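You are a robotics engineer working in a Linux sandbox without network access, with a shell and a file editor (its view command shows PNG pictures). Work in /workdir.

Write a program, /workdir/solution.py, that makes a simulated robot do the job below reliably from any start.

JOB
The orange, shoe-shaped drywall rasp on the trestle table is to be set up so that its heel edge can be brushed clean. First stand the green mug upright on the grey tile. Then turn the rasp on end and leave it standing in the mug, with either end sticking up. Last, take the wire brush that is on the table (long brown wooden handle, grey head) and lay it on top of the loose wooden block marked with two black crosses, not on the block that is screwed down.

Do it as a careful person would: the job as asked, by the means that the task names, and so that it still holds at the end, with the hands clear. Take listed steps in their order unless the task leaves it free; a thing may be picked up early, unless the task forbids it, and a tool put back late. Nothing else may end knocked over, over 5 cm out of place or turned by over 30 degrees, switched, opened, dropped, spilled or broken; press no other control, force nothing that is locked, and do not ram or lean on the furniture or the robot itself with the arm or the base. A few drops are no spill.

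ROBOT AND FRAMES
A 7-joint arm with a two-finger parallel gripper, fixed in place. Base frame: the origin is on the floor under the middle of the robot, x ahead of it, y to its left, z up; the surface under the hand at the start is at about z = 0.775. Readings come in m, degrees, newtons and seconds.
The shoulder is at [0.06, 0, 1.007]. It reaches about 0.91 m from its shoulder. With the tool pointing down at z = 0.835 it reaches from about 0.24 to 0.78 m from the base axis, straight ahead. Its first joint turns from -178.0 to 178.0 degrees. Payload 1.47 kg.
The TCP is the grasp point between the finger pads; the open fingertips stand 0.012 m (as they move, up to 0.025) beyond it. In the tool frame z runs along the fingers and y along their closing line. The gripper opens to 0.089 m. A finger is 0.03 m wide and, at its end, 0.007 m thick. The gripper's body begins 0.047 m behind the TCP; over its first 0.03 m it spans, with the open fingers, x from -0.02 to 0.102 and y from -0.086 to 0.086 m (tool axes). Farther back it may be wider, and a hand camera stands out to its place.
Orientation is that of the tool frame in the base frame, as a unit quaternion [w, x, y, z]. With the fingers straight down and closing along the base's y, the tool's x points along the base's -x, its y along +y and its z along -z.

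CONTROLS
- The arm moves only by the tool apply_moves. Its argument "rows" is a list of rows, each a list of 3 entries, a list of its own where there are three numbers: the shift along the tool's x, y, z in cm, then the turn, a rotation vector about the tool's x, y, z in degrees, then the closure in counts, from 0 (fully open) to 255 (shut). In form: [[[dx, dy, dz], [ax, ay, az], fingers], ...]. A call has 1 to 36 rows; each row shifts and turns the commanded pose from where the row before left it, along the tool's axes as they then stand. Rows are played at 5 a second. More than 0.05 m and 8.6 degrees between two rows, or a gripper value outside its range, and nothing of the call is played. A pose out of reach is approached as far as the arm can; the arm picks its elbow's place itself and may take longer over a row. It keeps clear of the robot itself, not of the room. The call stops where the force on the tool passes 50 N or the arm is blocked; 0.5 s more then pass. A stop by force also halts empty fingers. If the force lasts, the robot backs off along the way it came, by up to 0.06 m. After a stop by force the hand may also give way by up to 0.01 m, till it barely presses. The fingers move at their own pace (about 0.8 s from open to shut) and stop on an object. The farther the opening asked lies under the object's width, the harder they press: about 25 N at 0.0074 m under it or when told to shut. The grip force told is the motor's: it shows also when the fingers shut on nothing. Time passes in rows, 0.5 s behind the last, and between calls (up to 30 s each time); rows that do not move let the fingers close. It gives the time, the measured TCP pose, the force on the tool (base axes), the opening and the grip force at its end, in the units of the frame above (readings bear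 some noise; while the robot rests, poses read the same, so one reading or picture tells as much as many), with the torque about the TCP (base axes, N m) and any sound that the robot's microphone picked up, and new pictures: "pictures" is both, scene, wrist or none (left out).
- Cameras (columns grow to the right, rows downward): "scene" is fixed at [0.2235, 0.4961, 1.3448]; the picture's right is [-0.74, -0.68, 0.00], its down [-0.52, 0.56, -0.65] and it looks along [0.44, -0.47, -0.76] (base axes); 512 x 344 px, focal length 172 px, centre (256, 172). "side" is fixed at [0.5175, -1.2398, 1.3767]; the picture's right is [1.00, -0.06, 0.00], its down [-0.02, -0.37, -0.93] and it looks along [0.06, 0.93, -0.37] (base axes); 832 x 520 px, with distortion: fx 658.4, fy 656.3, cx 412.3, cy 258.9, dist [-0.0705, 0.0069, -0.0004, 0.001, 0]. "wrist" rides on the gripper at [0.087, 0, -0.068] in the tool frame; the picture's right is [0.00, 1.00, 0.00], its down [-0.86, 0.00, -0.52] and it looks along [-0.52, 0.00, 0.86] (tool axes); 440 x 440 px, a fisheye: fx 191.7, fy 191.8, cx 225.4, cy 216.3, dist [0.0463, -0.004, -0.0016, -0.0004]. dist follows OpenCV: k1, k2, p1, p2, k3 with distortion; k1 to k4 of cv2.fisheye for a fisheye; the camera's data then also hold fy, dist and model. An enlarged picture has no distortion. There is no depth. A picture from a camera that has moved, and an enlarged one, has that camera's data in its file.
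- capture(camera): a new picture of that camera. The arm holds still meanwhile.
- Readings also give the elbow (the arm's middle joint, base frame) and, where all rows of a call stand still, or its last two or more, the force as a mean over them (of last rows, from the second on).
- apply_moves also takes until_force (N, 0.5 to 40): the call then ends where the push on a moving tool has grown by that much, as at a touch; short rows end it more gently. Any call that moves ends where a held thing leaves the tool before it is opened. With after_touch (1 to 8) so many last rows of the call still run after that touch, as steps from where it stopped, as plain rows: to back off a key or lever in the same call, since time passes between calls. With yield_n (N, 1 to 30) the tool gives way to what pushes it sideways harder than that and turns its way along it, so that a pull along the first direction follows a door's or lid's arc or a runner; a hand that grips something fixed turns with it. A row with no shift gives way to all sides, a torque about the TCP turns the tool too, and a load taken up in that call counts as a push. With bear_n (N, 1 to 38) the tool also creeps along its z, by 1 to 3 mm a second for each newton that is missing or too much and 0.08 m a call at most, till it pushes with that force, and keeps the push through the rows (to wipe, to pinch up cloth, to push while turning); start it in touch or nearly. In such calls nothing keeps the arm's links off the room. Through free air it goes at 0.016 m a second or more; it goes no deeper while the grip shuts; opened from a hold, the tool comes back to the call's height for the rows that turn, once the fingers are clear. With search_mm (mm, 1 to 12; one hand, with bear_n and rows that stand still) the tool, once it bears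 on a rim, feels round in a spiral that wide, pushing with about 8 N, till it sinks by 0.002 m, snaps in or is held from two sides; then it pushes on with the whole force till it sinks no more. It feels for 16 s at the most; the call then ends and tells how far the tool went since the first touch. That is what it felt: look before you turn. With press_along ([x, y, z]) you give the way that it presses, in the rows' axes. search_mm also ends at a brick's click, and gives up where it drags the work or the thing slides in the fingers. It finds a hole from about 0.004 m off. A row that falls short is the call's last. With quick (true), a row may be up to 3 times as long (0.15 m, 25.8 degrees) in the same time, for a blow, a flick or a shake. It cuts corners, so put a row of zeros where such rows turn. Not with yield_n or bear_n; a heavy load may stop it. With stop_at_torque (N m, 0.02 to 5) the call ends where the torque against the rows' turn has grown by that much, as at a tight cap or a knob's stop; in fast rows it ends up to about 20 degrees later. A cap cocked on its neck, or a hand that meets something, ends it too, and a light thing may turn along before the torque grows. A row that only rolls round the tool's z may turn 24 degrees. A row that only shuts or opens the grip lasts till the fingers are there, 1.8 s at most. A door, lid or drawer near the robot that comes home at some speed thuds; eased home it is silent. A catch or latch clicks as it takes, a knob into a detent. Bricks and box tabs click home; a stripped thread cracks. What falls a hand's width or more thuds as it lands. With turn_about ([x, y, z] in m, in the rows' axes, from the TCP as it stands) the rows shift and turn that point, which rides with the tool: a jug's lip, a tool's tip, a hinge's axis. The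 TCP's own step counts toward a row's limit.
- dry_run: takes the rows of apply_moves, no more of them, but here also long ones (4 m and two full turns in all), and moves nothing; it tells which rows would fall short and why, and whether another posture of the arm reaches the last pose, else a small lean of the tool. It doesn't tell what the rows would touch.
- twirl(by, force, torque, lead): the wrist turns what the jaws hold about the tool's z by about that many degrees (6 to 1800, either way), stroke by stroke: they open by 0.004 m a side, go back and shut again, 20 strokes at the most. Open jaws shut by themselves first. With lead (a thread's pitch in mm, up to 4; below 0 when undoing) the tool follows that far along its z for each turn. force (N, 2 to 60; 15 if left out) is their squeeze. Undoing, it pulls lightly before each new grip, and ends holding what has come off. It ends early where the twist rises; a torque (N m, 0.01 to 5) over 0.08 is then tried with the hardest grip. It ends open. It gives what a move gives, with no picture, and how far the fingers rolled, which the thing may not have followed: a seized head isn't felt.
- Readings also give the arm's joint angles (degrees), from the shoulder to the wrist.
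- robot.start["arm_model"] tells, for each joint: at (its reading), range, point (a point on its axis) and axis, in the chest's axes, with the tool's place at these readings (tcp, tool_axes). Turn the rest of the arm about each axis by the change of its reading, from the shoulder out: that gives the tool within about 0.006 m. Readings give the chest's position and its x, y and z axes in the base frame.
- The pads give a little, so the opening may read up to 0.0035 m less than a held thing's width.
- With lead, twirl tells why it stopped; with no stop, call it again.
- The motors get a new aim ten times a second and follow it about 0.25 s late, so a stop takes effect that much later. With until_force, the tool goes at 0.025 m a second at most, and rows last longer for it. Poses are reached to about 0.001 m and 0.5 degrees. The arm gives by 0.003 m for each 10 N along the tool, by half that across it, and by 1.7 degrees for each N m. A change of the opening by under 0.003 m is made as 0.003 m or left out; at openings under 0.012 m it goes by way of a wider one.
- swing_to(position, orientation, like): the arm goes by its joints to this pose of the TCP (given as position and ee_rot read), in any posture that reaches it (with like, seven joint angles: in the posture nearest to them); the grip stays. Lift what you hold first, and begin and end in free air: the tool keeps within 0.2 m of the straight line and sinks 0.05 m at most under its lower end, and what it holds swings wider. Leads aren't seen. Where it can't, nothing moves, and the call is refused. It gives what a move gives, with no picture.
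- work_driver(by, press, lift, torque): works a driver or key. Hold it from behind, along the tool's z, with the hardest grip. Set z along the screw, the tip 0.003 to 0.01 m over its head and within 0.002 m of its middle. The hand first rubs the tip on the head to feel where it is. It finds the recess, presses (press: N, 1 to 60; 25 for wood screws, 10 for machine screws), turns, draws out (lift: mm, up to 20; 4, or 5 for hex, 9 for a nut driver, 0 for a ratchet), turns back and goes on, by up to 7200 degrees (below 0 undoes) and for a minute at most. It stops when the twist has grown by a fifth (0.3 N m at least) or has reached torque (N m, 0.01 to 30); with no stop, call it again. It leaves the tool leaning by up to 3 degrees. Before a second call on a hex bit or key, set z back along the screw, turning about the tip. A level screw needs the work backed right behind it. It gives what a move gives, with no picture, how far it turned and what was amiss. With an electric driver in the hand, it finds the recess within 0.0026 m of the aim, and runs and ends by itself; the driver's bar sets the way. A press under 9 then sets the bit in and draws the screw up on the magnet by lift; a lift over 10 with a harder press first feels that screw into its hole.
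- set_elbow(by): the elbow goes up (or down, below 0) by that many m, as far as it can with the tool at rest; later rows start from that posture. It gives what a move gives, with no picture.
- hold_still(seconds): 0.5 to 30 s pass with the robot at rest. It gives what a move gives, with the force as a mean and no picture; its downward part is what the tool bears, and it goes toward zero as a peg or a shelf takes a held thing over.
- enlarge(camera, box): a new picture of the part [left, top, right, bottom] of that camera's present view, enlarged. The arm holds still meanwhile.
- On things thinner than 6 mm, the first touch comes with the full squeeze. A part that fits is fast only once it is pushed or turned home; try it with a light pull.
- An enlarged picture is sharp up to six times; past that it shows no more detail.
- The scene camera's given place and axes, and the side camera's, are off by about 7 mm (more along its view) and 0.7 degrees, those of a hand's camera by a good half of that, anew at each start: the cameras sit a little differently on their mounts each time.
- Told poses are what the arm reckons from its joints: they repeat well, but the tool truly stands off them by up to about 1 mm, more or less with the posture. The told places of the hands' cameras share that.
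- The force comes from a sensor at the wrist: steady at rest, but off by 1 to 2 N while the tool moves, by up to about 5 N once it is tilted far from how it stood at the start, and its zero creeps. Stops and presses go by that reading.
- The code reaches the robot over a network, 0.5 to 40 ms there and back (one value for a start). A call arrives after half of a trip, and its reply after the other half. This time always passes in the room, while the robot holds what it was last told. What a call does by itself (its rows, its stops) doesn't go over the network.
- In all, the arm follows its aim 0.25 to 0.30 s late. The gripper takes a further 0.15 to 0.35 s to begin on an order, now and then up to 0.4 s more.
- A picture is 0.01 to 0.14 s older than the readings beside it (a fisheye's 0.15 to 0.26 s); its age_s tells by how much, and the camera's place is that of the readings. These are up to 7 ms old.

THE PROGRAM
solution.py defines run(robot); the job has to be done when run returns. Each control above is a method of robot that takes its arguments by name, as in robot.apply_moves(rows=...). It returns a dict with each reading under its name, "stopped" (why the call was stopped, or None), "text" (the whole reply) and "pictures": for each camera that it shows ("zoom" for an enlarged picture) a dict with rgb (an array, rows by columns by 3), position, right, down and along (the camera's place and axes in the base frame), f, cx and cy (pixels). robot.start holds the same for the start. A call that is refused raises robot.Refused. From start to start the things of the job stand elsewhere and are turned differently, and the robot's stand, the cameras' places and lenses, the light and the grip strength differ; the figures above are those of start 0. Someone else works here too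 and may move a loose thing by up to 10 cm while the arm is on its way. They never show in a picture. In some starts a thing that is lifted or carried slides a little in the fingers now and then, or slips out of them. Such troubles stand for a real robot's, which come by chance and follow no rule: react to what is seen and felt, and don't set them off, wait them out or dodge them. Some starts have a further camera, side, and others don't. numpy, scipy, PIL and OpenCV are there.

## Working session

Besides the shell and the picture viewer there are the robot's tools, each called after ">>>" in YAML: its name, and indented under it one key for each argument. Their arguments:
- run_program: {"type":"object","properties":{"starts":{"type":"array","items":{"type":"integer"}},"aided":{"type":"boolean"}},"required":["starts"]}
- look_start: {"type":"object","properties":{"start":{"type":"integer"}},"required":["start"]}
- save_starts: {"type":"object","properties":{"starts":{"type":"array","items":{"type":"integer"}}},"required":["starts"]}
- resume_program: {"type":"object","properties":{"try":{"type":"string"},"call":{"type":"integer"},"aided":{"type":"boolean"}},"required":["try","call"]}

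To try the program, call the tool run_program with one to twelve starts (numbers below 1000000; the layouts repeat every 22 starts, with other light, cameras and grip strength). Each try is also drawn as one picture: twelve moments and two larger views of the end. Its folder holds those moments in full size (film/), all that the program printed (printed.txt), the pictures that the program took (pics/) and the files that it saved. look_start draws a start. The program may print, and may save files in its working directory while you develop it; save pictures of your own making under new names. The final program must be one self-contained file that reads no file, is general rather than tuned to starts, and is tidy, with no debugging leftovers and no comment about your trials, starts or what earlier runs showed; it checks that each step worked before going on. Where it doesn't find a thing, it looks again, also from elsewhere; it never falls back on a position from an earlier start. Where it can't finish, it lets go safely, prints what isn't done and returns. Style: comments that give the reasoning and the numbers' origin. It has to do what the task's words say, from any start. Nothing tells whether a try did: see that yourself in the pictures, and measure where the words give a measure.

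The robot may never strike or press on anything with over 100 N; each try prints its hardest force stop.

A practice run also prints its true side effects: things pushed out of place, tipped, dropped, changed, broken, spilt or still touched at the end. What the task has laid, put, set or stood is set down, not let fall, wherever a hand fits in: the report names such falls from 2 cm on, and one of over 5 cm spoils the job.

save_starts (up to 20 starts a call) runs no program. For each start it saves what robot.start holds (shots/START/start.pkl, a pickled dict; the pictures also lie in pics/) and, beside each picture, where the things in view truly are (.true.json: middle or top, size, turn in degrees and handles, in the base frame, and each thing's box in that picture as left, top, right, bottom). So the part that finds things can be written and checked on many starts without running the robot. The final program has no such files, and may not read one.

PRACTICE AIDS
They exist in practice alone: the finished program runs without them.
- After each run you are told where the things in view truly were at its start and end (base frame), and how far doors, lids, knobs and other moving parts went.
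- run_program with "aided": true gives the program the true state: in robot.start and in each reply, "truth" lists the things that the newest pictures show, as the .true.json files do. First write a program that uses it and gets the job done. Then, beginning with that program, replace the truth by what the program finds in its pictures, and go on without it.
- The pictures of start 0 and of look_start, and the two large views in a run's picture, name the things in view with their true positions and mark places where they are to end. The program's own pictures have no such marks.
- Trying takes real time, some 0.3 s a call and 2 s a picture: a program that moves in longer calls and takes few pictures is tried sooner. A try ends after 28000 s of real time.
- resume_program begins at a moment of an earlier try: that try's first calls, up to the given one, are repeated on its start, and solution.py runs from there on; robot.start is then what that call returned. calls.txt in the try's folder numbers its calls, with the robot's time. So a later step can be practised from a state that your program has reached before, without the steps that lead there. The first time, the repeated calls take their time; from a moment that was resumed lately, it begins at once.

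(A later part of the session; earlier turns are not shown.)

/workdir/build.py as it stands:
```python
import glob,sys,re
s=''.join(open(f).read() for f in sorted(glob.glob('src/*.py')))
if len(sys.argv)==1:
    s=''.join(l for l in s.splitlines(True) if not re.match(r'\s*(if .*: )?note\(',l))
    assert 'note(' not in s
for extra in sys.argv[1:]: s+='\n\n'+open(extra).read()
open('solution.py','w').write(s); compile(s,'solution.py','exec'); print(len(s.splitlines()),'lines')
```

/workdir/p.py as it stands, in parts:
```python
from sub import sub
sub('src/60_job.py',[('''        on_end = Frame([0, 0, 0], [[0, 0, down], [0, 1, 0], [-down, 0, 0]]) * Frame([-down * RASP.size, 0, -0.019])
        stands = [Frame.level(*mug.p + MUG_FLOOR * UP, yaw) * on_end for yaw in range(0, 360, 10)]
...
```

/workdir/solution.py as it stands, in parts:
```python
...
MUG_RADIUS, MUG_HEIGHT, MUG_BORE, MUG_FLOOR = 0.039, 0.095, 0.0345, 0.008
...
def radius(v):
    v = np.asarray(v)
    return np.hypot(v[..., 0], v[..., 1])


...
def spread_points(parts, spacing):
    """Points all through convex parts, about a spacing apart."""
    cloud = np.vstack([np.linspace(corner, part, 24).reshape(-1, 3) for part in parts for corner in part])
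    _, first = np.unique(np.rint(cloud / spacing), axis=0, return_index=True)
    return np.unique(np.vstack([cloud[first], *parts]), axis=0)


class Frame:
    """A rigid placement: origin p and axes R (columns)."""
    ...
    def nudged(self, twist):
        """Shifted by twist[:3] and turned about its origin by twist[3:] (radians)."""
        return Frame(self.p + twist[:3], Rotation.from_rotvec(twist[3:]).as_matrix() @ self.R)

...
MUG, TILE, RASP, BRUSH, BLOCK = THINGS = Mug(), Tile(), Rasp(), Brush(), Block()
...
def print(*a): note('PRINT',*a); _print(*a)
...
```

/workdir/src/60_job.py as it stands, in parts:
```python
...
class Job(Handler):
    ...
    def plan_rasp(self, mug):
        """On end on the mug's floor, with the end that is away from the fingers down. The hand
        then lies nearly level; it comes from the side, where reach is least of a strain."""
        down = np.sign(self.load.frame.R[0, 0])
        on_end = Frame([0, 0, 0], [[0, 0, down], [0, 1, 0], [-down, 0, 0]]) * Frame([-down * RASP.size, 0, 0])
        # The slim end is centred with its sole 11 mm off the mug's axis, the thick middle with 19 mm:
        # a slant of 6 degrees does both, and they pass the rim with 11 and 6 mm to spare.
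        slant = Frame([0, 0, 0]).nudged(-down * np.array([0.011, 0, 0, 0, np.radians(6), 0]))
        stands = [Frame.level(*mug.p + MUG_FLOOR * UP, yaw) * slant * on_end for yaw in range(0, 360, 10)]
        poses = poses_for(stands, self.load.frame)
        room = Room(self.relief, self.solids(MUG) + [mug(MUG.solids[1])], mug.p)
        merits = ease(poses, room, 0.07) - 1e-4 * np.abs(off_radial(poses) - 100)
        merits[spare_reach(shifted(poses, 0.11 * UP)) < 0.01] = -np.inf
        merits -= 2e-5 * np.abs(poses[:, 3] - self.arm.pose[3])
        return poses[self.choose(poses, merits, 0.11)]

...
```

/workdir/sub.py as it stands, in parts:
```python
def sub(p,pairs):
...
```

```bash
cd /workdir && cat src/00_head.py src/10_geometry.py src/40_things.py
```

```text
"""Stands the green mug on the tile, stands the rasp on end in the mug, and lays
the wire brush on the block with the two crosses.

All seeing is done with the hand camera. A first survey of the table calibrates
that camera and tells where each thing may be. A thing is then located from close
by, by fitting its known outline to the picture, and what stands round it is
measured by stereo, so that grasps and ways can be chosen that keep clear of it.
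Things are looked for again just before they are gripped or something is set on
them, as they may have been moved; every descent ends at a light touch; and the
result of each step is looked at before the next one begins.
"""

import copy
import itertools

import cv2
import numpy as np
from scipy import ndimage
from scipy.optimize import least_squares
from scipy.spatial import ConvexHull
from scipy.spatial.transform import Rotation

# ------------------------------------------------------------------ figures
# Metres, degrees and newtons throughout.

# From the robot's description.
TABLE = 0.775                               # height of the table top
SHOULDER = np.array([0.06, 0.0, 1.007])
CAMERA = np.array([0.087, 0.0, -0.068])     # hand camera, tool frame
PAD = np.array([0.0, 0.0, 0.010])           # middle of the pads, as they stand on a narrow thing
OPEN = 0.0887                               # widest opening

# From the arm's model: the wrist lies this far behind the TCP and beside the
# tool's axis, and gets this far from the shoulder.
WRIST_BACK, WRIST_ASIDE, WRIST_REACH = 0.2466, 0.0763, 0.649

# Sizes of the things, measured in enlarged pictures.
MUG_RADIUS, MUG_HEIGHT, MUG_BORE, MUG_FLOOR = 0.039, 0.095, 0.0345, 0.008
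TILE_SIDE, TILE_HEIGHT = 0.150, 0.009
RASP_LENGTH, RASP_WIDTH, RASP_HEIGHT = 0.140, 0.042, 0.046
BRUSH_LENGTH, BRUSH_WIDTH, BRUSH_HEIGHT, HANDLE_HEIGHT = 0.260, 0.022, 0.026, 0.012
BLOCK_LENGTH, BLOCK_WIDTH, BLOCK_HEIGHT = 0.160, 0.089, 0.038
CROSS_SPACING = 0.080
BRUSH_BALANCE = 0.018       # from the middle towards the head: the centroid of handle and head

UP = np.array([0.0, 0.0, 1.0])


# ----------------------------------------------------------------- geometry

def unit(v):
    return v / (np.linalg.norm(v, axis=-1, keepdims=True) + 1e-12)


def wrap(angle, period=360.0):
    return (angle + period / 2) % period - period / 2


def towards(angle):
    """Level unit vector(s) of a compass angle."""
    a = np.radians(angle)
    return np.stack([np.cos(a), np.sin(a), 0 * a], -1)


def bearing(v):
    v = np.asarray(v)
    return np.degrees(np.arctan2(v[..., 1], v[..., 0]))


def radius(v):
    v = np.asarray(v)
    return np.hypot(v[..., 0], v[..., 1])


def lattice(*axes):
    """All combinations of the axes' values, one per row."""
    return np.stack(np.meshgrid(*axes, indexing="ij"), -1).reshape(-1, len(axes)).astype(float)


def spread_points(parts, spacing):
    """Points all through convex parts, about a spacing apart."""
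    cloud = np.vstack([np.linspace(corner, part, 24).reshape(-1, 3) for part in parts for corner in part])
    _, first = np.unique(np.rint(cloud / spacing), axis=0, return_index=True)
    return np.unique(np.vstack([cloud[first], *parts]), axis=0)


class Frame:
    """A rigid placement: origin p and axes R (columns)."""

    def __init__(self, p, R=np.eye(3)):
        self.p, self.R = np.array(p, float), np.array(R, float)

    @staticmethod
    def level(x, y, z, yaw):
        return Frame([x, y, z], Rotation.from_euler("z", yaw, degrees=True).as_matrix())

    def __call__(self, points):
        return np.asarray(points) @ self.R.T + self.p

    def __mul__(self, other):
        return Frame(self(other.p), self.R @ other.R)

    def inverse(self):
        return Frame(-self.p @ self.R, self.R.T)

    def nudged(self, twist):
        """Shifted by twist[:3] and turned about its origin by twist[3:] (radians)."""
        return Frame(self.p + twist[:3], Rotation.from_rotvec(twist[3:]).as_matrix() @ self.R)

    @property
    def yaw(self):
        return float(bearing(self.R[:, 0]))


# A pose of the tool is [x, y, z, heading, lean, roll]. With lean and roll zero
# the fingers point down and the camera is on the side of the heading; lean
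# swings the fingers towards the heading, roll swings them to its left.

def tool_axes(pose):
    pose = np.asarray(pose, float)
    angles = pose[..., [3, 5, 4]] * [1, 1, -1]
    return Rotation.from_euler("ZXY", angles, degrees=True).as_matrix() * [1, -1, -1]


def tool_frame(pose):
    return Frame(pose[:3], tool_axes(pose))


def make_pose(place, heading, lean, roll=0.0, point=(0.0, 0.0, 0.0)):
    """The pose that brings a point of the tool frame to a place. The heading is
    taken within half a turn of straight out, which is the range of the last joint."""
    out = bearing(place)
    pose = np.array([*place, out + wrap(heading - out), lean, roll], float)
    pose[:3] -= tool_axes(pose) @ point
    return pose


def shifted(pose, by):
    return pose + np.r_[by, 0.0, 0.0, 0.0]


def between(way, step, turn):
    """Poses along a list of waypoints, no more than step and turn apart."""
    poses = [way[0]]
    for a, b in zip(way, way[1:]):
        n = int(np.ceil(max(np.linalg.norm((b - a)[:3]) / step, np.abs((b - a)[3:]).sum() / turn, 1)))
        poses += [a + (b - a) * (i + 1) / n for i in range(n)]
    return np.array(poses)


def wrist_places(poses):
    """Where the wrist stands when it is turned towards the shoulder, as it is at long reach."""
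    z = tool_axes(poses)[..., 2]
    hub = poses[..., :3] - WRIST_BACK * z
    home = SHOULDER - hub
    return hub + WRIST_ASIDE * unit(home - z * np.sum(home * z, -1, keepdims=True))


def spare_reach(poses):
    return WRIST_REACH - np.linalg.norm(wrist_places(poses) - SHOULDER, axis=-1)


# ------------------------------------------------------------------- things
# A thing's frame has its origin under its middle, x along it and z up.

def box(xs, width, zs):
    return lattice(xs, (-width / 2, width / 2), zs)


def disc(r, *heights, x=0.0, corners=24):
    return np.vstack([towards(np.arange(corners) * 360 / corners) * r + [x, 0, z] for z in heights])


def share(view, points, test):
    """The share of the points in view whose tints pass a test."""
    tint, clear = view.sample(points[None])
    return float(np.mean(test(*tint[clear].T))) if clear.sum() > 3 else 0.0


class Thing:
    """What is known of a thing's shape and looks.

    name; parts, for fitting outlines; solids, the room that it takes up; size, half its length;
    period, the turn after which it looks the same when upright;
    visible, the share of its outline that can be counted on to show as an edge;
    found, the least rating that counts: in plain view it rates 0.8 to 1, look-alikes up to 0.6;
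    tumbles, roll and pitch of the other ways in which it can lie after a fall;
    underside, the part that hides the others when it lies upside down."""
    visible, found, tumbles, underside = 1.0, 0.7, (), None

    def __init__(self):
        self.cloud = spread_points(self.solids, 0.008)
        turns = Rotation.from_euler("xy", [(0, 0), *self.tumbles], degrees=True).as_matrix()
        self.rests = [Frame(-(self.cloud @ turn[2]).min() * UP, turn) for turn in turns]

    def rest_of(self, frame):
        return max(self.rests, key=lambda rest: rest.R[2] @ frame.R[2])

    def lying(self, frame, height):
        """The nearest frame in which it lies on a level surface at that height."""
        return Frame.level(*frame.p[:2], height, frame.yaw) * self.rest_of(frame)

    def period_of(self, frame):
        return self.period if frame.R[2, 2] > 0.9 else 360

    def turn(self, before, after):
        """By how much it has turned between two frames, as far as that matters."""
        return wrap(after.yaw - before.yaw, self.period_of(after)) if self.period > 1 else 0

    def apart(self, a, b):
        """How far its ends move between two frames."""
        return radius(a.p - b.p) + abs(np.radians(self.turn(a, b))) * self.size

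    def belly_up(self, frame, eye):
        return self.underside is not None and unit(frame.inverse()(eye))[2] < -0.5

    def parts_seen(self, frame, eye):
        return [self.underside] if self.belly_up(frame, eye) else self.parts

    def likeness(self, frame, view):
        """0 to 1: whether what lies within the outline looks like this thing."""
        raise NotImplementedError

    def guesses(self, view, place, within, rest):
        """The three likeliest frames near a place, by sliding the outline as seen
        from above over the picture laid flat."""
        grid, templates = Grid.around(place, within + self.size + 0.01, 0.003), []
        for corners, contrast in self.parts_seen(rest, UP):
            corners = rest(corners)
            height = (corners[:, 2].max() * 2 + corners[:, 2].mean()) / 3
            tint, clear = view.sample(grid.points(TABLE + height))
            shade = cv2.GaussianBlur(tint @ np.float32(contrast), (0, 0), 0.7)
            slope = np.dstack(np.gradient(shade)) * cv2.erode(clear.astype(np.uint8), np.ones((5, 5)))[..., None]
            edges = [cv2.dilate(np.tanh(np.maximum(slope @ np.float32(-3 * way[:2]), 0)), np.ones((2, 2)))
                     for way in towards(np.arange(0, 360, 22.5))]
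            points, normals = outline(corners, 5 * UP, min(0.012, np.ptp(corners[:, 0]) / 4))
            templates.append(([np.pad(edge, 60) for edge in edges], points, normals))
        best, turns = np.zeros(grid.shape, np.float32), np.zeros(grid.shape)
        for yaw in np.arange(0, self.period_of(rest), np.degrees(2 * grid.cell / self.size)):
            score, turn = np.zeros_like(best), Frame.level(0, 0, 0, yaw)
            for edges, points, normals in templates:
                ways = np.rint((bearing(normals) + yaw) / 22.5).astype(int) % 16
                cells = np.rint(turn(points)[:, :2] / grid.cell).astype(int) + 60
                score += sum(edges[way][i:i + grid.shape[0], j:j + grid.shape[1]]
                             for way, (i, j) in zip(ways, cells)) / len(points)
            turns[score > best] = yaw
            best = np.maximum(best, score)
        peaks = np.argwhere((best == cv2.dilate(best, np.ones((15, 15)))) & (radius(grid.points(0) - place) < within))
        peaks = peaks[np.argsort(-best[tuple(peaks.T)])[:3]]
        return [Frame.level(*grid.place(peak, TABLE), turns[tuple(peak)]) * rest for peak in peaks]

    def settle(self, frame, view, leeway=0.012):
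        """Fits a guess to a view. Returns the frame, and how well its outline is borne out (0 to 1)."""
        freedom = np.diag([leeway, leeway, 0, 0, 0, leeway / self.size])[[0, 1, 5] if self.period > 1 else [0, 1]]
        frame, support = fit_outline(self.parts_seen, frame, [view], freedom, 4)
        return frame, min(support / self.visible, 1.0)

    def rate(self, frame, view):
        """A guess fitted to a view, and its rating (0 to 1)."""
        frame, support = self.settle(frame, view)
        return frame, support * self.likeness(frame, view)

    def prop_up(self, frame, views):
        """Fits height and slope too, which takes several views: a fallen thing may lie
        on something. Returns the frame and its rating."""
        sight = unit(np.mean([view.camera.p for view in views], axis=0) - frame.p)
        slide = np.diag([0.004, 0.004, 0, 0, 0, 0.004 / self.size])[[0, 1, 5]]
        lift = 0.02 * np.array([[*sight, 0, 0, 0], [0, 0, 0, *np.cross(sight, frame.R[:, 0]) / self.size]])
        flat, support = fit_outline(self.parts_seen, frame, views, slide)
        frame, share_on_edge = flat, support
        for freedom in (lift, slide, lift, slide):
            frame, share_on_edge = fit_outline(self.parts_seen, frame, views, freedom)
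        rises = (frame(self.cloud) - flat(self.cloud))[:, 2]
        # Heights come out true to about 3 mm. Nothing sinks into the table.
        if np.abs(rises).max() < 0.005 or frame(self.cloud)[:, 2].min() < TABLE - 0.005:
            frame, share_on_edge = flat, support
        note("prop", self, frame, support, share_on_edge, rises.min(), rises.max(), np.mean([self.likeness(frame, view) for view in views]))
        return frame, share_on_edge * np.mean([self.likeness(frame, view) for view in views])


class Mug(Thing):
    """Green outside and white inside; from above the rim is a bright ring. x points to the handle."""
    name, period, size = "mug", 1, MUG_RADIUS
    visible = 0.55      # the far rim shows no green, nor its outer edge against a bright table
    solids = [disc(MUG_RADIUS, 0, MUG_HEIGHT), box((MUG_RADIUS, 0.077), 0.012, (0.020, 0.082))]
    parts = [(disc(MUG_RADIUS, 0.002, 0.093), np.array([0, -3, -1.5])),
             (disc(MUG_BORE, 0.094), np.array([-4, 0, 0])),
             (disc(0.0378, 0.094), np.array([3, 0, 2]))]

    def handle_votes(self, frame, view):
        """For each turn of the mug, in steps of 5 degrees: the green points less
        half the others along the handle's bow, where it shows beside the body."""
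        bow = np.array([[0.055 + 0.016 * np.cos(a), 0, 0.051 + 0.025 * np.sin(a)] for a in np.linspace(-2, 2, 15)])
        points = np.array([frame(Frame.level(0, 0, 0, yaw)(bow)) for yaw in range(0, 360, 5)])
        tint, clear = view.sample(points)
        body = view.covered(frame(disc(MUG_RADIUS + 0.003, 0, MUG_HEIGHT)))
        clear &= view.pick(body, view.project(points)) == 0
        return np.mean(clear * np.where(is_green(*np.moveaxis(tint, -1, 0)), 1, -0.5), axis=1)

    def likeness(self, frame, view):
        ring = disc(1, 0)
        facing = np.sum(ring @ frame.R.T * unit(view.camera.p - frame(ring * MUG_RADIUS)), axis=1) > 0.15
        wall = frame(np.vstack([ring[facing] * MUG_RADIUS + z * UP for z in (0.03, 0.05, 0.07)]))
        green = max(share(view, wall, is_green) if facing.sum() > 2 else 0, self.handle_votes(frame, view).max())
        return min(2 * green, 1)

    def settle(self, frame, view, leeway=0.012):
        frame, support = super().settle(frame, view, leeway)
        votes = ndimage.uniform_filter1d(self.handle_votes(frame, view), 3, mode="wrap")
        if votes.max() > 0.2:
            frame = frame * Frame.level(0, 0, 0, 5.0 * votes.argmax())
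        return frame, support


class Tile(Thing):
    name, period, size = "tile", 90, TILE_SIDE / 2
    found = 0.85        # a patch of grey floor can rate 0.8
    solids = [box((-size, size), TILE_SIDE, (0, TILE_HEIGHT))]
    parts = [(solids[0], np.array([-2, -6, 6]))]

    def likeness(self, frame, view):
        top = frame(lattice(*[np.linspace(-0.065, 0.065, 12)] * 2, [TILE_HEIGHT]))
        return share(view, top, lambda light, red, blue: (abs(red) < 0.07) & (abs(blue + 0.03) < 0.08)
                     & (abs(light - np.median(light)) < 0.3))


class Rasp(Thing):
    """An orange hump on a thin black sole."""
    name, period, size = "rasp", 180, RASP_LENGTH / 2
    hump = np.vstack([box((-x, x), width - narrower, zs)
                      for x, width, top in ((0.065, 0.033, 0.0265), (0.0575, 0.0385, 0.032),
                                            (0.032, 0.0405, 0.038), (0.005, 0.040, 0.0445))
                      for narrower, zs in ((0, (0.0035, top - 0.008)), (0.013, (top,)))])
    solids = [np.vstack([hump * [1, 1.03, 1.03], box((-size, size), RASP_WIDTH, (0, 0.004))])]
    parts = [(hump, np.array([0, 3, 0]))]
    tumbles = (93, 0), (180, 14)
    underside = box((-size, size), RASP_WIDTH, (0, 0.003)), np.array([-2, -3, 0])

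    def parts_seen(self, frame, eye):
        """Seen at a slant from the sole's side, the hump shows only past the sole's near edge."""
        _, y, z = frame.inverse()(eye)
        if z > 0 or self.belly_up(frame, eye):
            return super().parts_seen(frame, eye)
        (hump, contrast), edge = self.parts[0], np.sign(y) * RASP_WIDTH / 2
        return [(np.c_[hump[:, :2], np.maximum(hump[:, 2], z * (hump[:, 1] - edge) / (y - edge))], contrast)]

    def likeness(self, frame, view):
        if self.belly_up(frame, view.camera.p):
            # Unlike a stretch of some larger dark thing, the sole has table to both sides of it.
            sole, *sides = (frame(lattice(np.linspace(-0.06, 0.06, 15), ys, [0]))
                            for ys in ((-0.014, 0, 0.014), (-0.028, -0.034), (0.028, 0.034)))
            warm = min(share(view, side, lambda _, red, blue: red - blue > 0.06) for side in sides)
            return share(view, sole, is_grey) * min(2 * warm, 1)
        inside = frame(lattice(np.linspace(-0.055, 0.055, 15), (-0.012, 0, 0.012), [0.022]))
        return share(view, inside, is_orange)


class Brush(Thing):
    """A flat brown handle with the grey head on top of its +x end."""
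    name, period, size = "brush", 360, BRUSH_LENGTH / 2
    solids = [box((-size, size), BRUSH_WIDTH, (0, HANDLE_HEIGHT)), box((0.022, 0.122), 0.016, (0, BRUSH_HEIGHT))]
    parts = [(solids[0], np.array([-3, 6, 0])), (solids[1], np.array([-1, -8, 8]))]
    tumbles = (97, 0), (-97, 0), (180, -5)
    underside = parts[0]

    def likeness(self, frame, view):
        tail = lattice(np.linspace(-0.12, 0, 20), (-0.003, 0.003), [0.007])
        head = lattice(np.linspace(0.035, 0.11, 20), (-0.003, 0.003), [0.020])
        if self.belly_up(frame, view.camera.p):
            return share(view, frame(tail), is_brown) * share(view, frame(tail * [-1, 1, 1]), is_brown)
        return share(view, frame(tail), is_brown) * share(view, frame(head), is_grey)


class Block(Thing):
    """Told from the screwed-down block by its two crosses and its otherwise plain top."""
    name, period, size = "marked block", 180, BLOCK_LENGTH / 2
    solids = [box((-size, size), BLOCK_WIDTH, (0, BLOCK_HEIGHT))]
    parts = [(solids[0], np.array([0, 4, -8])),
             (disc(0.0045, BLOCK_HEIGHT, x=-CROSS_SPACING / 2, corners=8), np.array([-4, 0, 0])),
             (disc(0.0045, BLOCK_HEIGHT, x=CROSS_SPACING / 2, corners=8), np.array([-4, 0, 0]))]

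    def likeness(self, frame, view):
        xs, ys = np.arange(-0.070, 0.0705, 0.001), np.arange(-0.034, 0.0345, 0.001)
        top = lattice(xs, ys, [BLOCK_HEIGHT]).reshape(len(xs), len(ys), 3)
        tint, clear = view.sample(frame(top))
        if clear.mean() < 0.6:
            return 0.0
        light = tint[..., 0] - cv2.medianBlur(np.uint8(tint[..., 0] * 40), 25) / np.float32(40)
        # The crosses are 13 mm wide, in lines of 2 mm.
        offs = np.sort([np.abs(np.abs(top[..., 0]) - CROSS_SPACING / 2), np.abs(top[..., 1])], axis=0)
        crosses = cv2.GaussianBlur(np.float32((offs[0] < 0.0011) & (offs[1] < 0.0066)), (0, 0), 1.6)
        dark = cv2.GaussianBlur(np.float32(-light * clear), (0, 0), 0.8)
        return max(float(cv2.matchTemplate(dark, crosses[5:-5, 5:-5], cv2.TM_CCOEFF_NORMED).max()), 0.0)


class StoodRasp(Thing):
    """The room that the rasp may take up as it leans in the mug, in the mug's frame."""
    name = "rasp"
    solids = [disc(0.05, MUG_HEIGHT, MUG_FLOOR + RASP_LENGTH)]


MUG, TILE, RASP, BRUSH, BLOCK = THINGS = Mug(), Tile(), Rasp(), Brush(), Block()
STOOD_RASP = StoodRasp()
```

```bash
cd /workdir && cat src/50_arm.py src/55_eyes.py; cat summ.py
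```

```text
# ---------------------------------------------------------------------- arm

class Setback(Exception):
    """A step did not go as planned; it is tried afresh from a new look."""


class NoRoom(Setback):
    """No pose will do."""


class Failure(Exception):
    """The job can't go on."""


class Arm:
    """Moves the tool through poses in the base frame."""

    def __init__(self, robot):
        self.robot, self.closure = robot, 0
        self.update(robot.start)

    def update(self, reply):
        w, x, y, z = reply["ee_rot"]
        axes = Rotation.from_quat([x, y, z, w]).as_matrix() * [1, -1, -1]
        heading, roll, pitch = Rotation.from_matrix(axes).as_euler("ZXY", degrees=True)
        self.pose = make_pose(reply["position"], heading, -pitch, roll)
        self.opening, self.reply = reply["width"], reply

    @property
    def tool(self):
        return tool_frame(self.pose)

    def rows(self, poses):
        axes = tool_axes(poses)
        shifts = np.einsum("nij,ni->nj", axes[:-1], np.diff(poses[:, :3], axis=0)) * 100
        turns = Rotation.from_matrix(axes[:-1].swapaxes(1, 2) @ axes[1:]).as_rotvec(degrees=True)
        return [[shift.tolist(), turn.tolist(), self.closure] for shift, turn in zip(shifts, turns)]

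    def move(self, *way, step=0.04, turn=7.0, **guard):
        """Goes through the waypoints; False if the robot stopped short. Two still rows at
        the end let the arm, which lags by 0.3 s, come to rest. Rows run along the tool's
        axes, which are true to 0.5 degrees: a long move may end 7 mm off."""
        poses = between([self.pose, *way], step, turn)
        rows = self.rows(np.vstack([poses, poses[-1], poses[-1]]))
        for first in range(0, len(rows), 36):
            self.update(self.robot.apply_moves(rows=rows[first:first + 36], **guard))
            if self.reply["stopped"]:
                return False
        if np.linalg.norm(self.pose[:3] - way[-1][:3]) > 0.007: note("SHORT", self.pose - way[-1], self.reply, self.reply["text"][-330:-130].replace("\n", "|"))
        return np.linalg.norm(self.pose[:3] - way[-1][:3]) < 0.012

    def can_follow(self, way):
        """Whether the robot's own check finds a way within reach and joint limits."""
        poses = between([self.pose, *way], 0.05, 12.0)
        poses = poses[np.unique(np.linspace(0, len(poses) - 1, 36).round().astype(int))]
        try:
            reply = self.robot.dry_run(rows=self.rows(poses))
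        except self.robot.Refused:
            return False
        note("dry", reply)
        return not reply.get("would fall short")

    def set_opening(self, opening):
        self.closure = int(np.clip(round(255 * (1 - opening / OPEN)), 0, 255))
        self.update(self.robot.apply_moves(rows=[[[0, 0, 0], [0, 0, 0], self.closure]] * 3))

    @property
    def empty(self):
        """Whether the fingers have come to the opening asked, with nothing in their way."""
        return self.opening < OPEN * (1 - self.closure / 255) + 0.003

    @property
    def twisted(self):
        """Whether the first joint has wandered off or the wrist has flipped, as they can
        when the arm is folded close to its column. Either costs reach farther out."""
        first, *_, fifth, sixth, _ = self.reply["joint angles"]
        return abs(first - bearing(self.pose)) > 50 or abs(fifth) > 90 or sixth < 0

    def swing(self, pose):
        """Goes by the joints into the plain posture: elbow up, wrist unrolled."""
        x, y, z, w = Rotation.from_matrix(tool_axes(pose)).as_quat()
        try:
            self.update(self.robot.swing_to(position=pose[:3].tolist(), orientation=[w, x, y, z],
                                            like=[float(bearing(pose)), 0, 0, 110, 0, 40, 0]))
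        except self.robot.Refused:
            note("SHORT swing refused", pose)
            pass        # nothing has moved; rows can still get there


# ------------------------------------------------------------------ looking

def hand_points(opening):
    """Points of the fingers' ends, and of the rest of the hand with the wrist,
    whose last link may stand out 0.12 m to any side."""
    parts = hand_parts(opening)
    wrist = [disc(0.045, -0.15, -0.20, -0.28, corners=12), disc(0.08, -WRIST_BACK), disc(0.12, -WRIST_BACK)]
    return (spread_points(parts[0:2] + parts[3:5], 0.007),
            np.vstack([spread_points([parts[2]] + parts[5:], 0.016), *wrist]))


def placed(points, poses):
    """Points of the tool frame at each of many poses."""
    return poses[:, None, :3] + points @ tool_axes(poses).swapaxes(1, 2)


class Bench:
    """What is known of the table, and the moves and looks that keep it up to date."""

    HIGH, NEAR = 0.38, 0.31     # heights of the camera: for the survey, and for a closer look
    UNMEASURED = 0.16           # height allowed for where the relief is unknown

    def __init__(self, robot):
        self.arm, self.relief = Arm(robot), Relief()
        self.white = white_of(robot.start["pictures"]["wrist"])
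        self.correction = None
        self.leads = {}         # thing: places where it may be
        self.places = {}        # thing: its frame, as last seen
        self.studied = []       # places round which the relief has been measured
        self.rests = {thing: thing.rests[:1] for thing in THINGS}      # the ways in which it may lie
        self.load = None        # the Hold on what is in the fingers
        self.dropped = set()    # things that have fallen and not been set down since

    def solids(self, *but):
        return [frame(solid) for thing, frame in self.places.items() if thing not in but for solid in thing.solids]

    def base_under(self, thing, place):
        """The height at which a thing rests there: on the tile, on the block or on the table."""
        for support in {TILE, BLOCK} & set(self.places) - {thing}:
            extent = support.solids[0].max(0)
            if np.all(np.abs(self.places[support].inverse()(place)[:2]) < extent[:2]):
                return TABLE + extent[2]
        return TABLE

    def route(self, goal, gap=0.025):
        """A way to a pose, as straight and as low as reach and relief allow."""
        way = between([self.arm.pose, goal], 0.025, 6.0)
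        points = np.vstack(hand_points(self.arm.opening) + ((self.load.points(),) if self.load else ()))
        heights = self.relief.with_solids(self.solids(), self.UNMEASURED)
        heights = cv2.dilate(heights, cv2.getStructuringElement(cv2.MORPH_ELLIPSE, (13, 13)))
        ends = way[[0, -1]]
        for _ in range(3):
            # Between its ends the way keeps off the robot's own column and within reach.
            inner = way[1:-1]
            inner[:, :2] *= np.maximum(0.34 / radius(inner), 1)[:, None]
            for _ in range(25 * (len(inner) > 0)):
                inner[spare_reach(inner) < 0.008, :2] *= 0.99
            cloud = placed(points, way)
            needed = way[:, 2] + np.max(TABLE + heights[self.relief.grid.index(cloud)] + gap - cloud[..., 2], axis=1)
            # Each rise starts a step early and falls off by 25 mm a step.
            steps = np.abs(np.subtract.outer(*[np.arange(len(way))] * 2))
            way[:, 2] = np.maximum(way[:, 2], np.max(needed - 0.025 * (steps - 1).clip(0), axis=1))
        return [*way, ends[1]]

    def follow(self, goal):
        """Goes along the route; False if the arm stopped short. The last leg leads straight
        down: if it is long enough to use up the route's gap, it ends at a touch."""
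        way, step = self.route(goal), 0.03 if self.load else 0.045
        if self.load: note("carry", self.load.thing, placed(self.load.points(), np.array(way))[..., 2].min(1)[::2] - TABLE)
        if way[-2][2] - goal[2] < 0.02:
            return self.arm.move(*way, step=step)
        note("felt leg", way[-2][2] - goal[2])
        self.arm.move(*way[:-1], step=step)
        return not self.arm.reply["stopped"] and self.arm.move(goal, step=0.005, until_force=5)

    def travel(self, goal):
        """Goes to a pose. If the posture runs into a limit, an empty hand takes the plain one and goes on."""
        self.straighten()
        arrived = self.follow(goal)
        self.check_load()
        if not (arrived or self.load or self.arm.reply["stopped"]):
            self.straighten(always=True)
            arrived = self.follow(goal)
        if not arrived:
            raise Setback(f"the arm stopped on its way: {self.arm.reply['stopped'] or 'out of reach'}")

    def swing_over(self, place, turn=0.0):
        """Swings the empty hand to high over a place. A swing may sink by 5 cm, so the hand rises first."""
        if self.arm.pose[2] < self.eye_pose(place, self.HIGH)[2] - 0.03:
            self.arm.move(*self.route(self.eye_pose(self.arm.tool(CAMERA), self.HIGH)))
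        self.arm.swing(self.eye_pose(place, self.HIGH, turn))

    def straighten(self, always=False):
        """Unwinds the arm, if the hand is empty, at a distance where the plain posture is easy."""
        if (always or self.arm.twisted) and not self.load:
            note("straighten", self.arm.pose, self.arm.reply["joint angles"])
            self.swing_over(0.6 * towards(bearing(self.arm.pose)))

    def check_load(self):
        if self.load and self.arm.empty:
            thing, place = self.load.thing, self.arm.tool(self.load.frame.p)
            self.leads[thing], self.load = [place], None
            self.dropped.add(thing)
            raise Setback(f"the {thing.name} slipped out of the fingers")

    def look(self):
        """A new view. It tells how a load sits in the fingers; what the load hides is left out."""
        picture = self.arm.robot.capture(camera="wrist")["pictures"]["wrist"]
        view = View(picture, self.arm.tool, self.arm.opening, self.white, self.correction)
        if self.load:
            self.load.refit(view)
            note("hold", self.load)
            view.hide([(view.tool * self.load.frame)(solid) for solid in self.load.thing.solids], 6)
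        return view

    @staticmethod
    def eye_pose(spot, height, turn=0.0):
        """The pose that has the camera at a height over a spot, leaning no more than
        reach needs: the less the lean, the less the fingers hide."""
        eye = towards(bearing(spot)) * np.clip(radius(spot), 0.42, 0.84) + (TABLE + height) * UP
        poses = np.array([make_pose(eye, bearing(eye) + turn, lean, point=CAMERA) for lean in range(14, 46, 2)])
        return poses[np.argmax(spare_reach(poses) > 0.02)]

    def look_from(self, spot, height, turn=0.0):
        if height == self.HIGH and not self.load:
            self.swing_over(spot, turn)
        self.travel(self.eye_pose(spot, height, turn))
        if self.arm.closure and not self.load:
            self.arm.set_opening(OPEN)      # shut fingers hide what lies right below
        return self.look()

    def survey(self):
        """Looks over the half circle ahead, and farther out wherever there is
        table, and notes where each thing may be."""
        angles = np.linspace(90, -90, 9) * (1 if bearing(self.arm.pose) > 0 else -1)
        views = [self.look_from(0.47 * towards(angle), self.HIGH, 20 * (-1) ** n) for n, angle in enumerate(angles)]
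        for angle in np.linspace(angles[-1], angles[0], 11):
            strip = np.linspace(0.6, 0.9, 30)[:, None] * towards(angle) + TABLE * UP
            view = min(views[:len(angles)], key=lambda v: radius(v.told.p - strip[0]))
            if share(view, strip, is_table) > 0.2:
                views.append(self.look_from(0.79 * towards(angle), self.HIGH))
        if self.correction is None:
            self.correction = camera_correction(views)
            for view in views:
                view.camera = view.told * self.correction
        for thing in THINGS:
            if thing in self.places:
                continue
            sightings = [s for view in views for s in self.sightings(thing, view, view.camera.p, 0.28)]
            spots, ratings = np.array([s[0].p for s in sightings]), np.array([s[1] for s in sightings])
            # What lies on the table shows at the same spot in every view; the floor's clutter doesn't.
            apart = radius(spots[:, None] - spots)
            weights = (apart < 0.02) @ ratings ** 3 + 0.01 * ratings
            self.leads[thing] = []
            while len(self.leads[thing]) < 3 and weights.max() > 0.05:
                best = weights.argmax()
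                self.leads[thing].append(spots[best])
                weights[apart[best] < 0.08] = 0

    def sightings(self, thing, view, place, within):
        """Frames near a place in which a view may show a thing, each with its rating (0 to 1)."""
        return [thing.rate(thing.lying(guess, self.base_under(thing, guess.p)), view)
                for rest in self.rests[thing] for guess in thing.guesses(view, place, within, rest)]

    def settle_on(self, thing, frame):
        self.places[thing], self.leads[thing] = frame, [frame.p]
        self.relief.forget(frame(solid) for solid in thing.solids)
        return frame

    def spot(self, thing, view, near, within=0.14):
        """Finds a thing near a place in one view and notes it; None if it isn't to be seen."""
        last, sightings = self.places.get(thing), self.sightings(thing, view, near, within)
        if last:
            # Where it is still there, the last frame has the better of a new guess: it may hold a slope.
            sightings = [s for s in sightings if thing.apart(last, s[0]) > 0.01] + [thing.rate(last, view)]
        frame, rating = max(sightings, key=lambda sighting: sighting[1], default=(None, 0))
        note("spot", thing, frame, rating)
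        if rating < thing.found:
            # From close by, gloss, shade and the hand can spoil a thing's looks. Where it was
            # seen last, its outline is proof enough: what has moved off leaves under 0.4.
            frame, support = thing.settle(last, view, 0.004) if last else (None, 0)
            if last: note("spot", thing, frame, support, "outline")
            if support < 0.55:
                return None
        return self.settle_on(thing, frame)

    def find(self, thing):
        """Looks at a thing from above. If it isn't where it was, looks round
        that place and then over the whole table again."""
        for attempt in range(3):
            if attempt:
                self.places.pop(thing, None)
                self.rests[thing] = thing.rests
                self.survey()
            for lead in self.leads[thing]:
                out, left = towards(bearing(lead)), towards(bearing(lead) + 90)
                for shift in (-0.03 * out, 0.09 * left - 0.08 * out, -0.09 * left - 0.08 * out):
                    frame = self.spot(thing, self.look_from(lead + shift, self.NEAR), lead, 0.2)
                    if frame:
                        return frame
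        raise Failure(f"the {thing.name} is nowhere to be seen")

    def measure(self, place):
        """Measures the relief round a place, from the corners of an 8 cm square. Returns the views."""
        out, left = towards(bearing(place)), towards(bearing(place) + 90)
        middle = out * np.clip(radius(place) - 0.05, 0.46, 0.80)
        views = [self.look_from(middle + 0.04 * (a * out + b * left), self.NEAR)
                 for a, b in ((1, 1), (-1, 1), (-1, -1), (1, -1))]
        self.relief.measure(views, place)
        self.relief.forget(self.solids())
        self.studied.append(place)
        return views

    def scout(self, first, second):
        """Measures the relief between two things, so that a load can be carried low."""
        for place in np.linspace(self.places[first].p, self.places[second].p, 7)[[3, 2, 4]]:
            if radius(np.array(self.studied) - place).min() > 0.15:
                self.measure(place)

    def study(self, thing):
        """Finds a thing and measures the relief round it and, after a fall, how it lies."""
        if thing in self.dropped or self.rests[thing] != thing.rests[:1]:
            self.rests[thing] = thing.rests
        found = self.find(thing)
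        if len(self.rests[thing]) > 1:
            views = self.measure(found.p)
            guesses = [found] + [frame for view in views[1::2]
                                 for frame, rating in self.sightings(thing, view, found.p, 0.08) if rating > 0.3]
            # The ratings of two ways of lying may differ by a few hundredths only; upright is the likeliest.
            frame, _ = max((thing.prop_up(guess, views) for guess in guesses),
                           key=lambda way: way[1] + 0.03 * way[0].R[2, 2].clip(0))
            self.rests[thing] = [thing.rest_of(self.settle_on(thing, frame))]
            note("spot", thing, frame, "propped")
        elif all(radius(found.p - old) > 0.05 for old in self.studied):
            if not self.spot(thing, self.measure(found.p)[-1], found.p):
                self.find(thing)
        return self.places[thing]
import sys,glob,re
for d in sorted(glob.glob(f'runs/{sys.argv[1]}_start*'),key=lambda s:int(s.split('start')[1])):
    L=open(d+'/notes.txt').read().splitlines(); n=open(d+'/calls.txt').read().splitlines()[-1]
    print('==',d,n)
    for l in L:
        if re.search(sys.argv[2] if len(sys.argv)>2 else r'PRINT|SHORT|Error|File ',l): print('   ',l[:260])
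```

```bash
cd /workdir && python3 build.py && cat > t_slant.py <<'E'
import solution as S, numpy as np
from solution import *
cloud=spread_points(RASP.solids,0.002)
for off in (0.011,0.012,0.013,0.014,0.015):
  for ang in (0,3,5,6,7,8):
    out=[]
    for down in (1,):
        on_end = Frame([0, 0, 0], [[0, 0, down], [0, 1, 0], [-down, 0, 0]]) * Frame([-down * RASP.size, 0, 0])
        slant = Frame([0, 0, 0]).nudged(-down * np.array([off, 0, 0, 0, np.radians(ang), 0]))
        p=(slant*on_end)(cloud)
        for lo,hi in ((-1,0.008),(0.008,0.03),(0.03,0.06),(0.06,0.087)):
            m=(p[:,2]>lo)&(p[:,2]<=hi)
            q=p[m]
            out.append((round(1000*(MUG_BORE-radius(q[q[:,0]<0]).max()),1),round(1000*(MUG_BORE-radius(q[q[:,0]>=0]).max()),1) if (q[:,0]>=0).any() else None))
    print(off,ang,out)
E
python3 t_slant.py
```

```text
1568 lines
0.011 0 [(np.float64(10.8), np.float64(13.3)), (np.float64(10.9), np.float64(5.9)), (np.float64(10.8), np.float64(-1.0)), (np.float64(10.8), np.float64(-3.0))]
0.011 3 [(np.float64(10.8), np.float64(13.8)), (np.float64(10.6), np.float64(7.6)), (np.float64(9.3), np.float64(1.8)), (np.float64(8.4), np.float64(0.2))]
0.011 5 [(np.float64(10.8), np.float64(13.9)), (np.float64(10.2), np.float64(8.5)), (np.float64(8.2), np.float64(3.7)), (np.float64(6.6), np.float64(2.3))]
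0.011 6 [(np.float64(10.7), np.float64(14.0)), (np.float64(9.9), np.float64(8.9)), (np.float64(7.7), np.float64(4.9)), (np.float64(5.6), np.float64(3.4))]
0.011 7 [(np.float64(10.7), np.float64(14.0)), (np.float64(9.7), np.float64(9.4)), (np.float64(7.1), np.float64(5.8)), (np.float64(4.5), np.float64(4.5))]
0.011 8 [(np.float64(10.6), np.float64(14.0)), (np.float64(9.4), np.float64(9.8)), (np.float64(6.4), np.float64(6.7)), (np.float64(3.5), np.float64(5.6))]
0.012 0 [(np.float64(10.3), np.float64(13.9)), (np.float64(10.5), np.float64(6.8)), (np.float64(10.3), np.float64(-0.0)), (np.float64(10.3), np.float64(-2.1))]
0.012 3 [(np.float64(10.3), np.float64(14.0)), (np.float64(10.1), np.float64(8.5)), (np.float64(8.8), np.float64(2.7)), (np.float64(7.8), np.float64(1.1))]
0.012 5 [(np.float64(10.3), np.float64(14.0)), (np.float64(9.6), np.float64(9.3)), (np.float64(7.6), np.float64(4.6)), (np.float64(5.9), np.float64(3.2))]
0.012 6 [(np.float64(10.2), np.float64(14.1)), (np.float64(9.4), np.float64(9.8)), (np.float64(7.0), np.float64(5.8)), (np.float64(4.9), np.float64(4.3))]
0.012 7 [(np.float64(10.2), np.float64(15.8)), (np.float64(9.1), np.float64(10.2)), (np.float64(6.4), np.float64(6.7)), (np.float64(3.8), np.float64(5.4))]
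0.012 8 [(np.float64(10.1), np.float64(16.2)), (np.float64(8.9), np.float64(10.6)), (np.float64(5.8), np.float64(7.6)), (np.float64(2.7), np.float64(6.5))]
0.013 0 [(np.float64(9.8), np.float64(14.0)), (np.float64(10.0), np.float64(7.6)), (np.float64(9.8), np.float64(0.9)), (np.float64(9.8), np.float64(-1.2))]
0.013 3 [(np.float64(9.8), np.float64(14.1)), (np.float64(9.6), np.float64(9.4)), (np.float64(8.2), np.float64(3.6)), (np.float64(7.2), np.float64(2.0))]
0.013 5 [(np.float64(9.8), np.float64(14.1)), (np.float64(9.1), np.float64(10.2)), (np.float64(7.0), np.float64(5.5)), (np.float64(5.2), np.float64(4.1))]
0.013 6 [(np.float64(9.7), np.float64(16.5)), (np.float64(8.8), np.float64(10.6)), (np.float64(6.4), np.float64(6.7)), (np.float64(4.2), np.float64(5.2))]
0.013 7 [(np.float64(9.6), np.float64(16.5)), (np.float64(8.5), np.float64(11.1)), (np.float64(5.7), np.float64(7.6)), (np.float64(3.1), np.float64(6.3))]
0.013 8 [(np.float64(9.6), np.float64(16.6)), (np.float64(8.3), np.float64(11.5)), (np.float64(5.1), np.float64(8.4)), (np.float64(2.0), np.float64(7.3))]
0.014 0 [(np.float64(9.3), np.float64(14.1)), (np.float64(9.4), np.float64(8.5)), (np.float64(9.3), np.float64(1.8)), (np.float64(9.3), np.float64(-0.2))]
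0.014 3 [(np.float64(9.3), np.float64(14.1)), (np.float64(9.0), np.float64(10.2)), (np.float64(7.6), np.float64(4.5)), (np.float64(6.5), np.float64(2.9))]
0.014 5 [(np.float64(9.2), np.float64(14.1)), (np.float64(8.5), np.float64(11.0)), (np.float64(6.3), np.float64(6.3)), (np.float64(4.5), np.float64(5.0))]
0.014 6 [(np.float64(9.1), np.float64(16.6)), (np.float64(8.2), np.float64(11.4)), (np.float64(5.7), np.float64(7.5)), (np.float64(3.4), np.float64(6.1))]
0.014 7 [(np.float64(9.1), np.float64(16.6)), (np.float64(7.9), np.float64(11.8)), (np.float64(5.0), np.float64(8.4)), (np.float64(2.3), np.float64(7.1))]
0.014 8 [(np.float64(9.0), np.float64(16.6)), (np.float64(7.6), np.float64(12.0)), (np.float64(4.4), np.float64(9.3)), (np.float64(1.2), np.float64(8.2))]
0.015 0 [(np.float64(8.7), np.float64(15.5)), (np.float64(8.9), np.float64(9.4)), (np.float64(8.7), np.float64(2.7)), (np.float64(8.7), np.float64(0.7))]
0.015 3 [(np.float64(8.7), np.float64(16.9)), (np.float64(8.5), np.float64(11.0)), (np.float64(6.9), np.float64(5.4)), (np.float64(5.9), np.float64(3.8))]
0.015 5 [(np.float64(8.6), np.float64(16.9)), (np.float64(7.9), np.float64(11.8)), (np.float64(5.7), np.float64(7.2)), (np.float64(3.8), np.float64(5.9))]
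0.015 6 [(np.float64(8.6), np.float64(17.0)), (np.float64(7.6), np.float64(12.1)), (np.float64(5.0), np.float64(8.4)), (np.float64(2.7), np.float64(6.9))]
0.015 7 [(np.float64(8.5), np.float64(17.0)), (np.float64(7.3), np.float64(12.3)), (np.float64(4.3), np.float64(9.3)), (np.float64(1.6), np.float64(8.0))]
0.015 8 [(np.float64(8.4), np.float64(17.0)), (np.float64(7.0), np.float64(12.5)), (np.float64(3.6), np.float64(10.1)), (np.float64(0.4), np.float64(9.0))]
```

```bash
cd /workdir && python3 - <<'E'
from sub import sub
sub('src/60_job.py',[("its sole 11 mm off","its sole 12 mm off"),("with 11 and 6 mm to spare","with 10 and 4 mm to spare"),("np.array([0.011, 0, 0, 0, np.radians(6), 0])","np.array([0.012, 0, 0, 0, np.radians(6), 0])")])
E
grep -n -A3 "The slim end" src/60_job.py; python3 build.py dev/log.py; cp -r src src_030
```

```text
331:        # The slim end is centred with its sole 12 mm off the mug's axis, the thick middle with 19 mm:
332-        # a slant of 6 degrees does both, and they pass the rim with 10 and 4 mm to spare.
333-        slant = Frame([0, 0, 0]).nudged(-down * np.array([0.012, 0, 0, 0, np.radians(6), 0]))
334-        stands = [Frame.level(*mug.p + MUG_FLOOR * UP, yaw) * slant * on_end for yaw in range(0, 360, 10)]
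1640 lines
```

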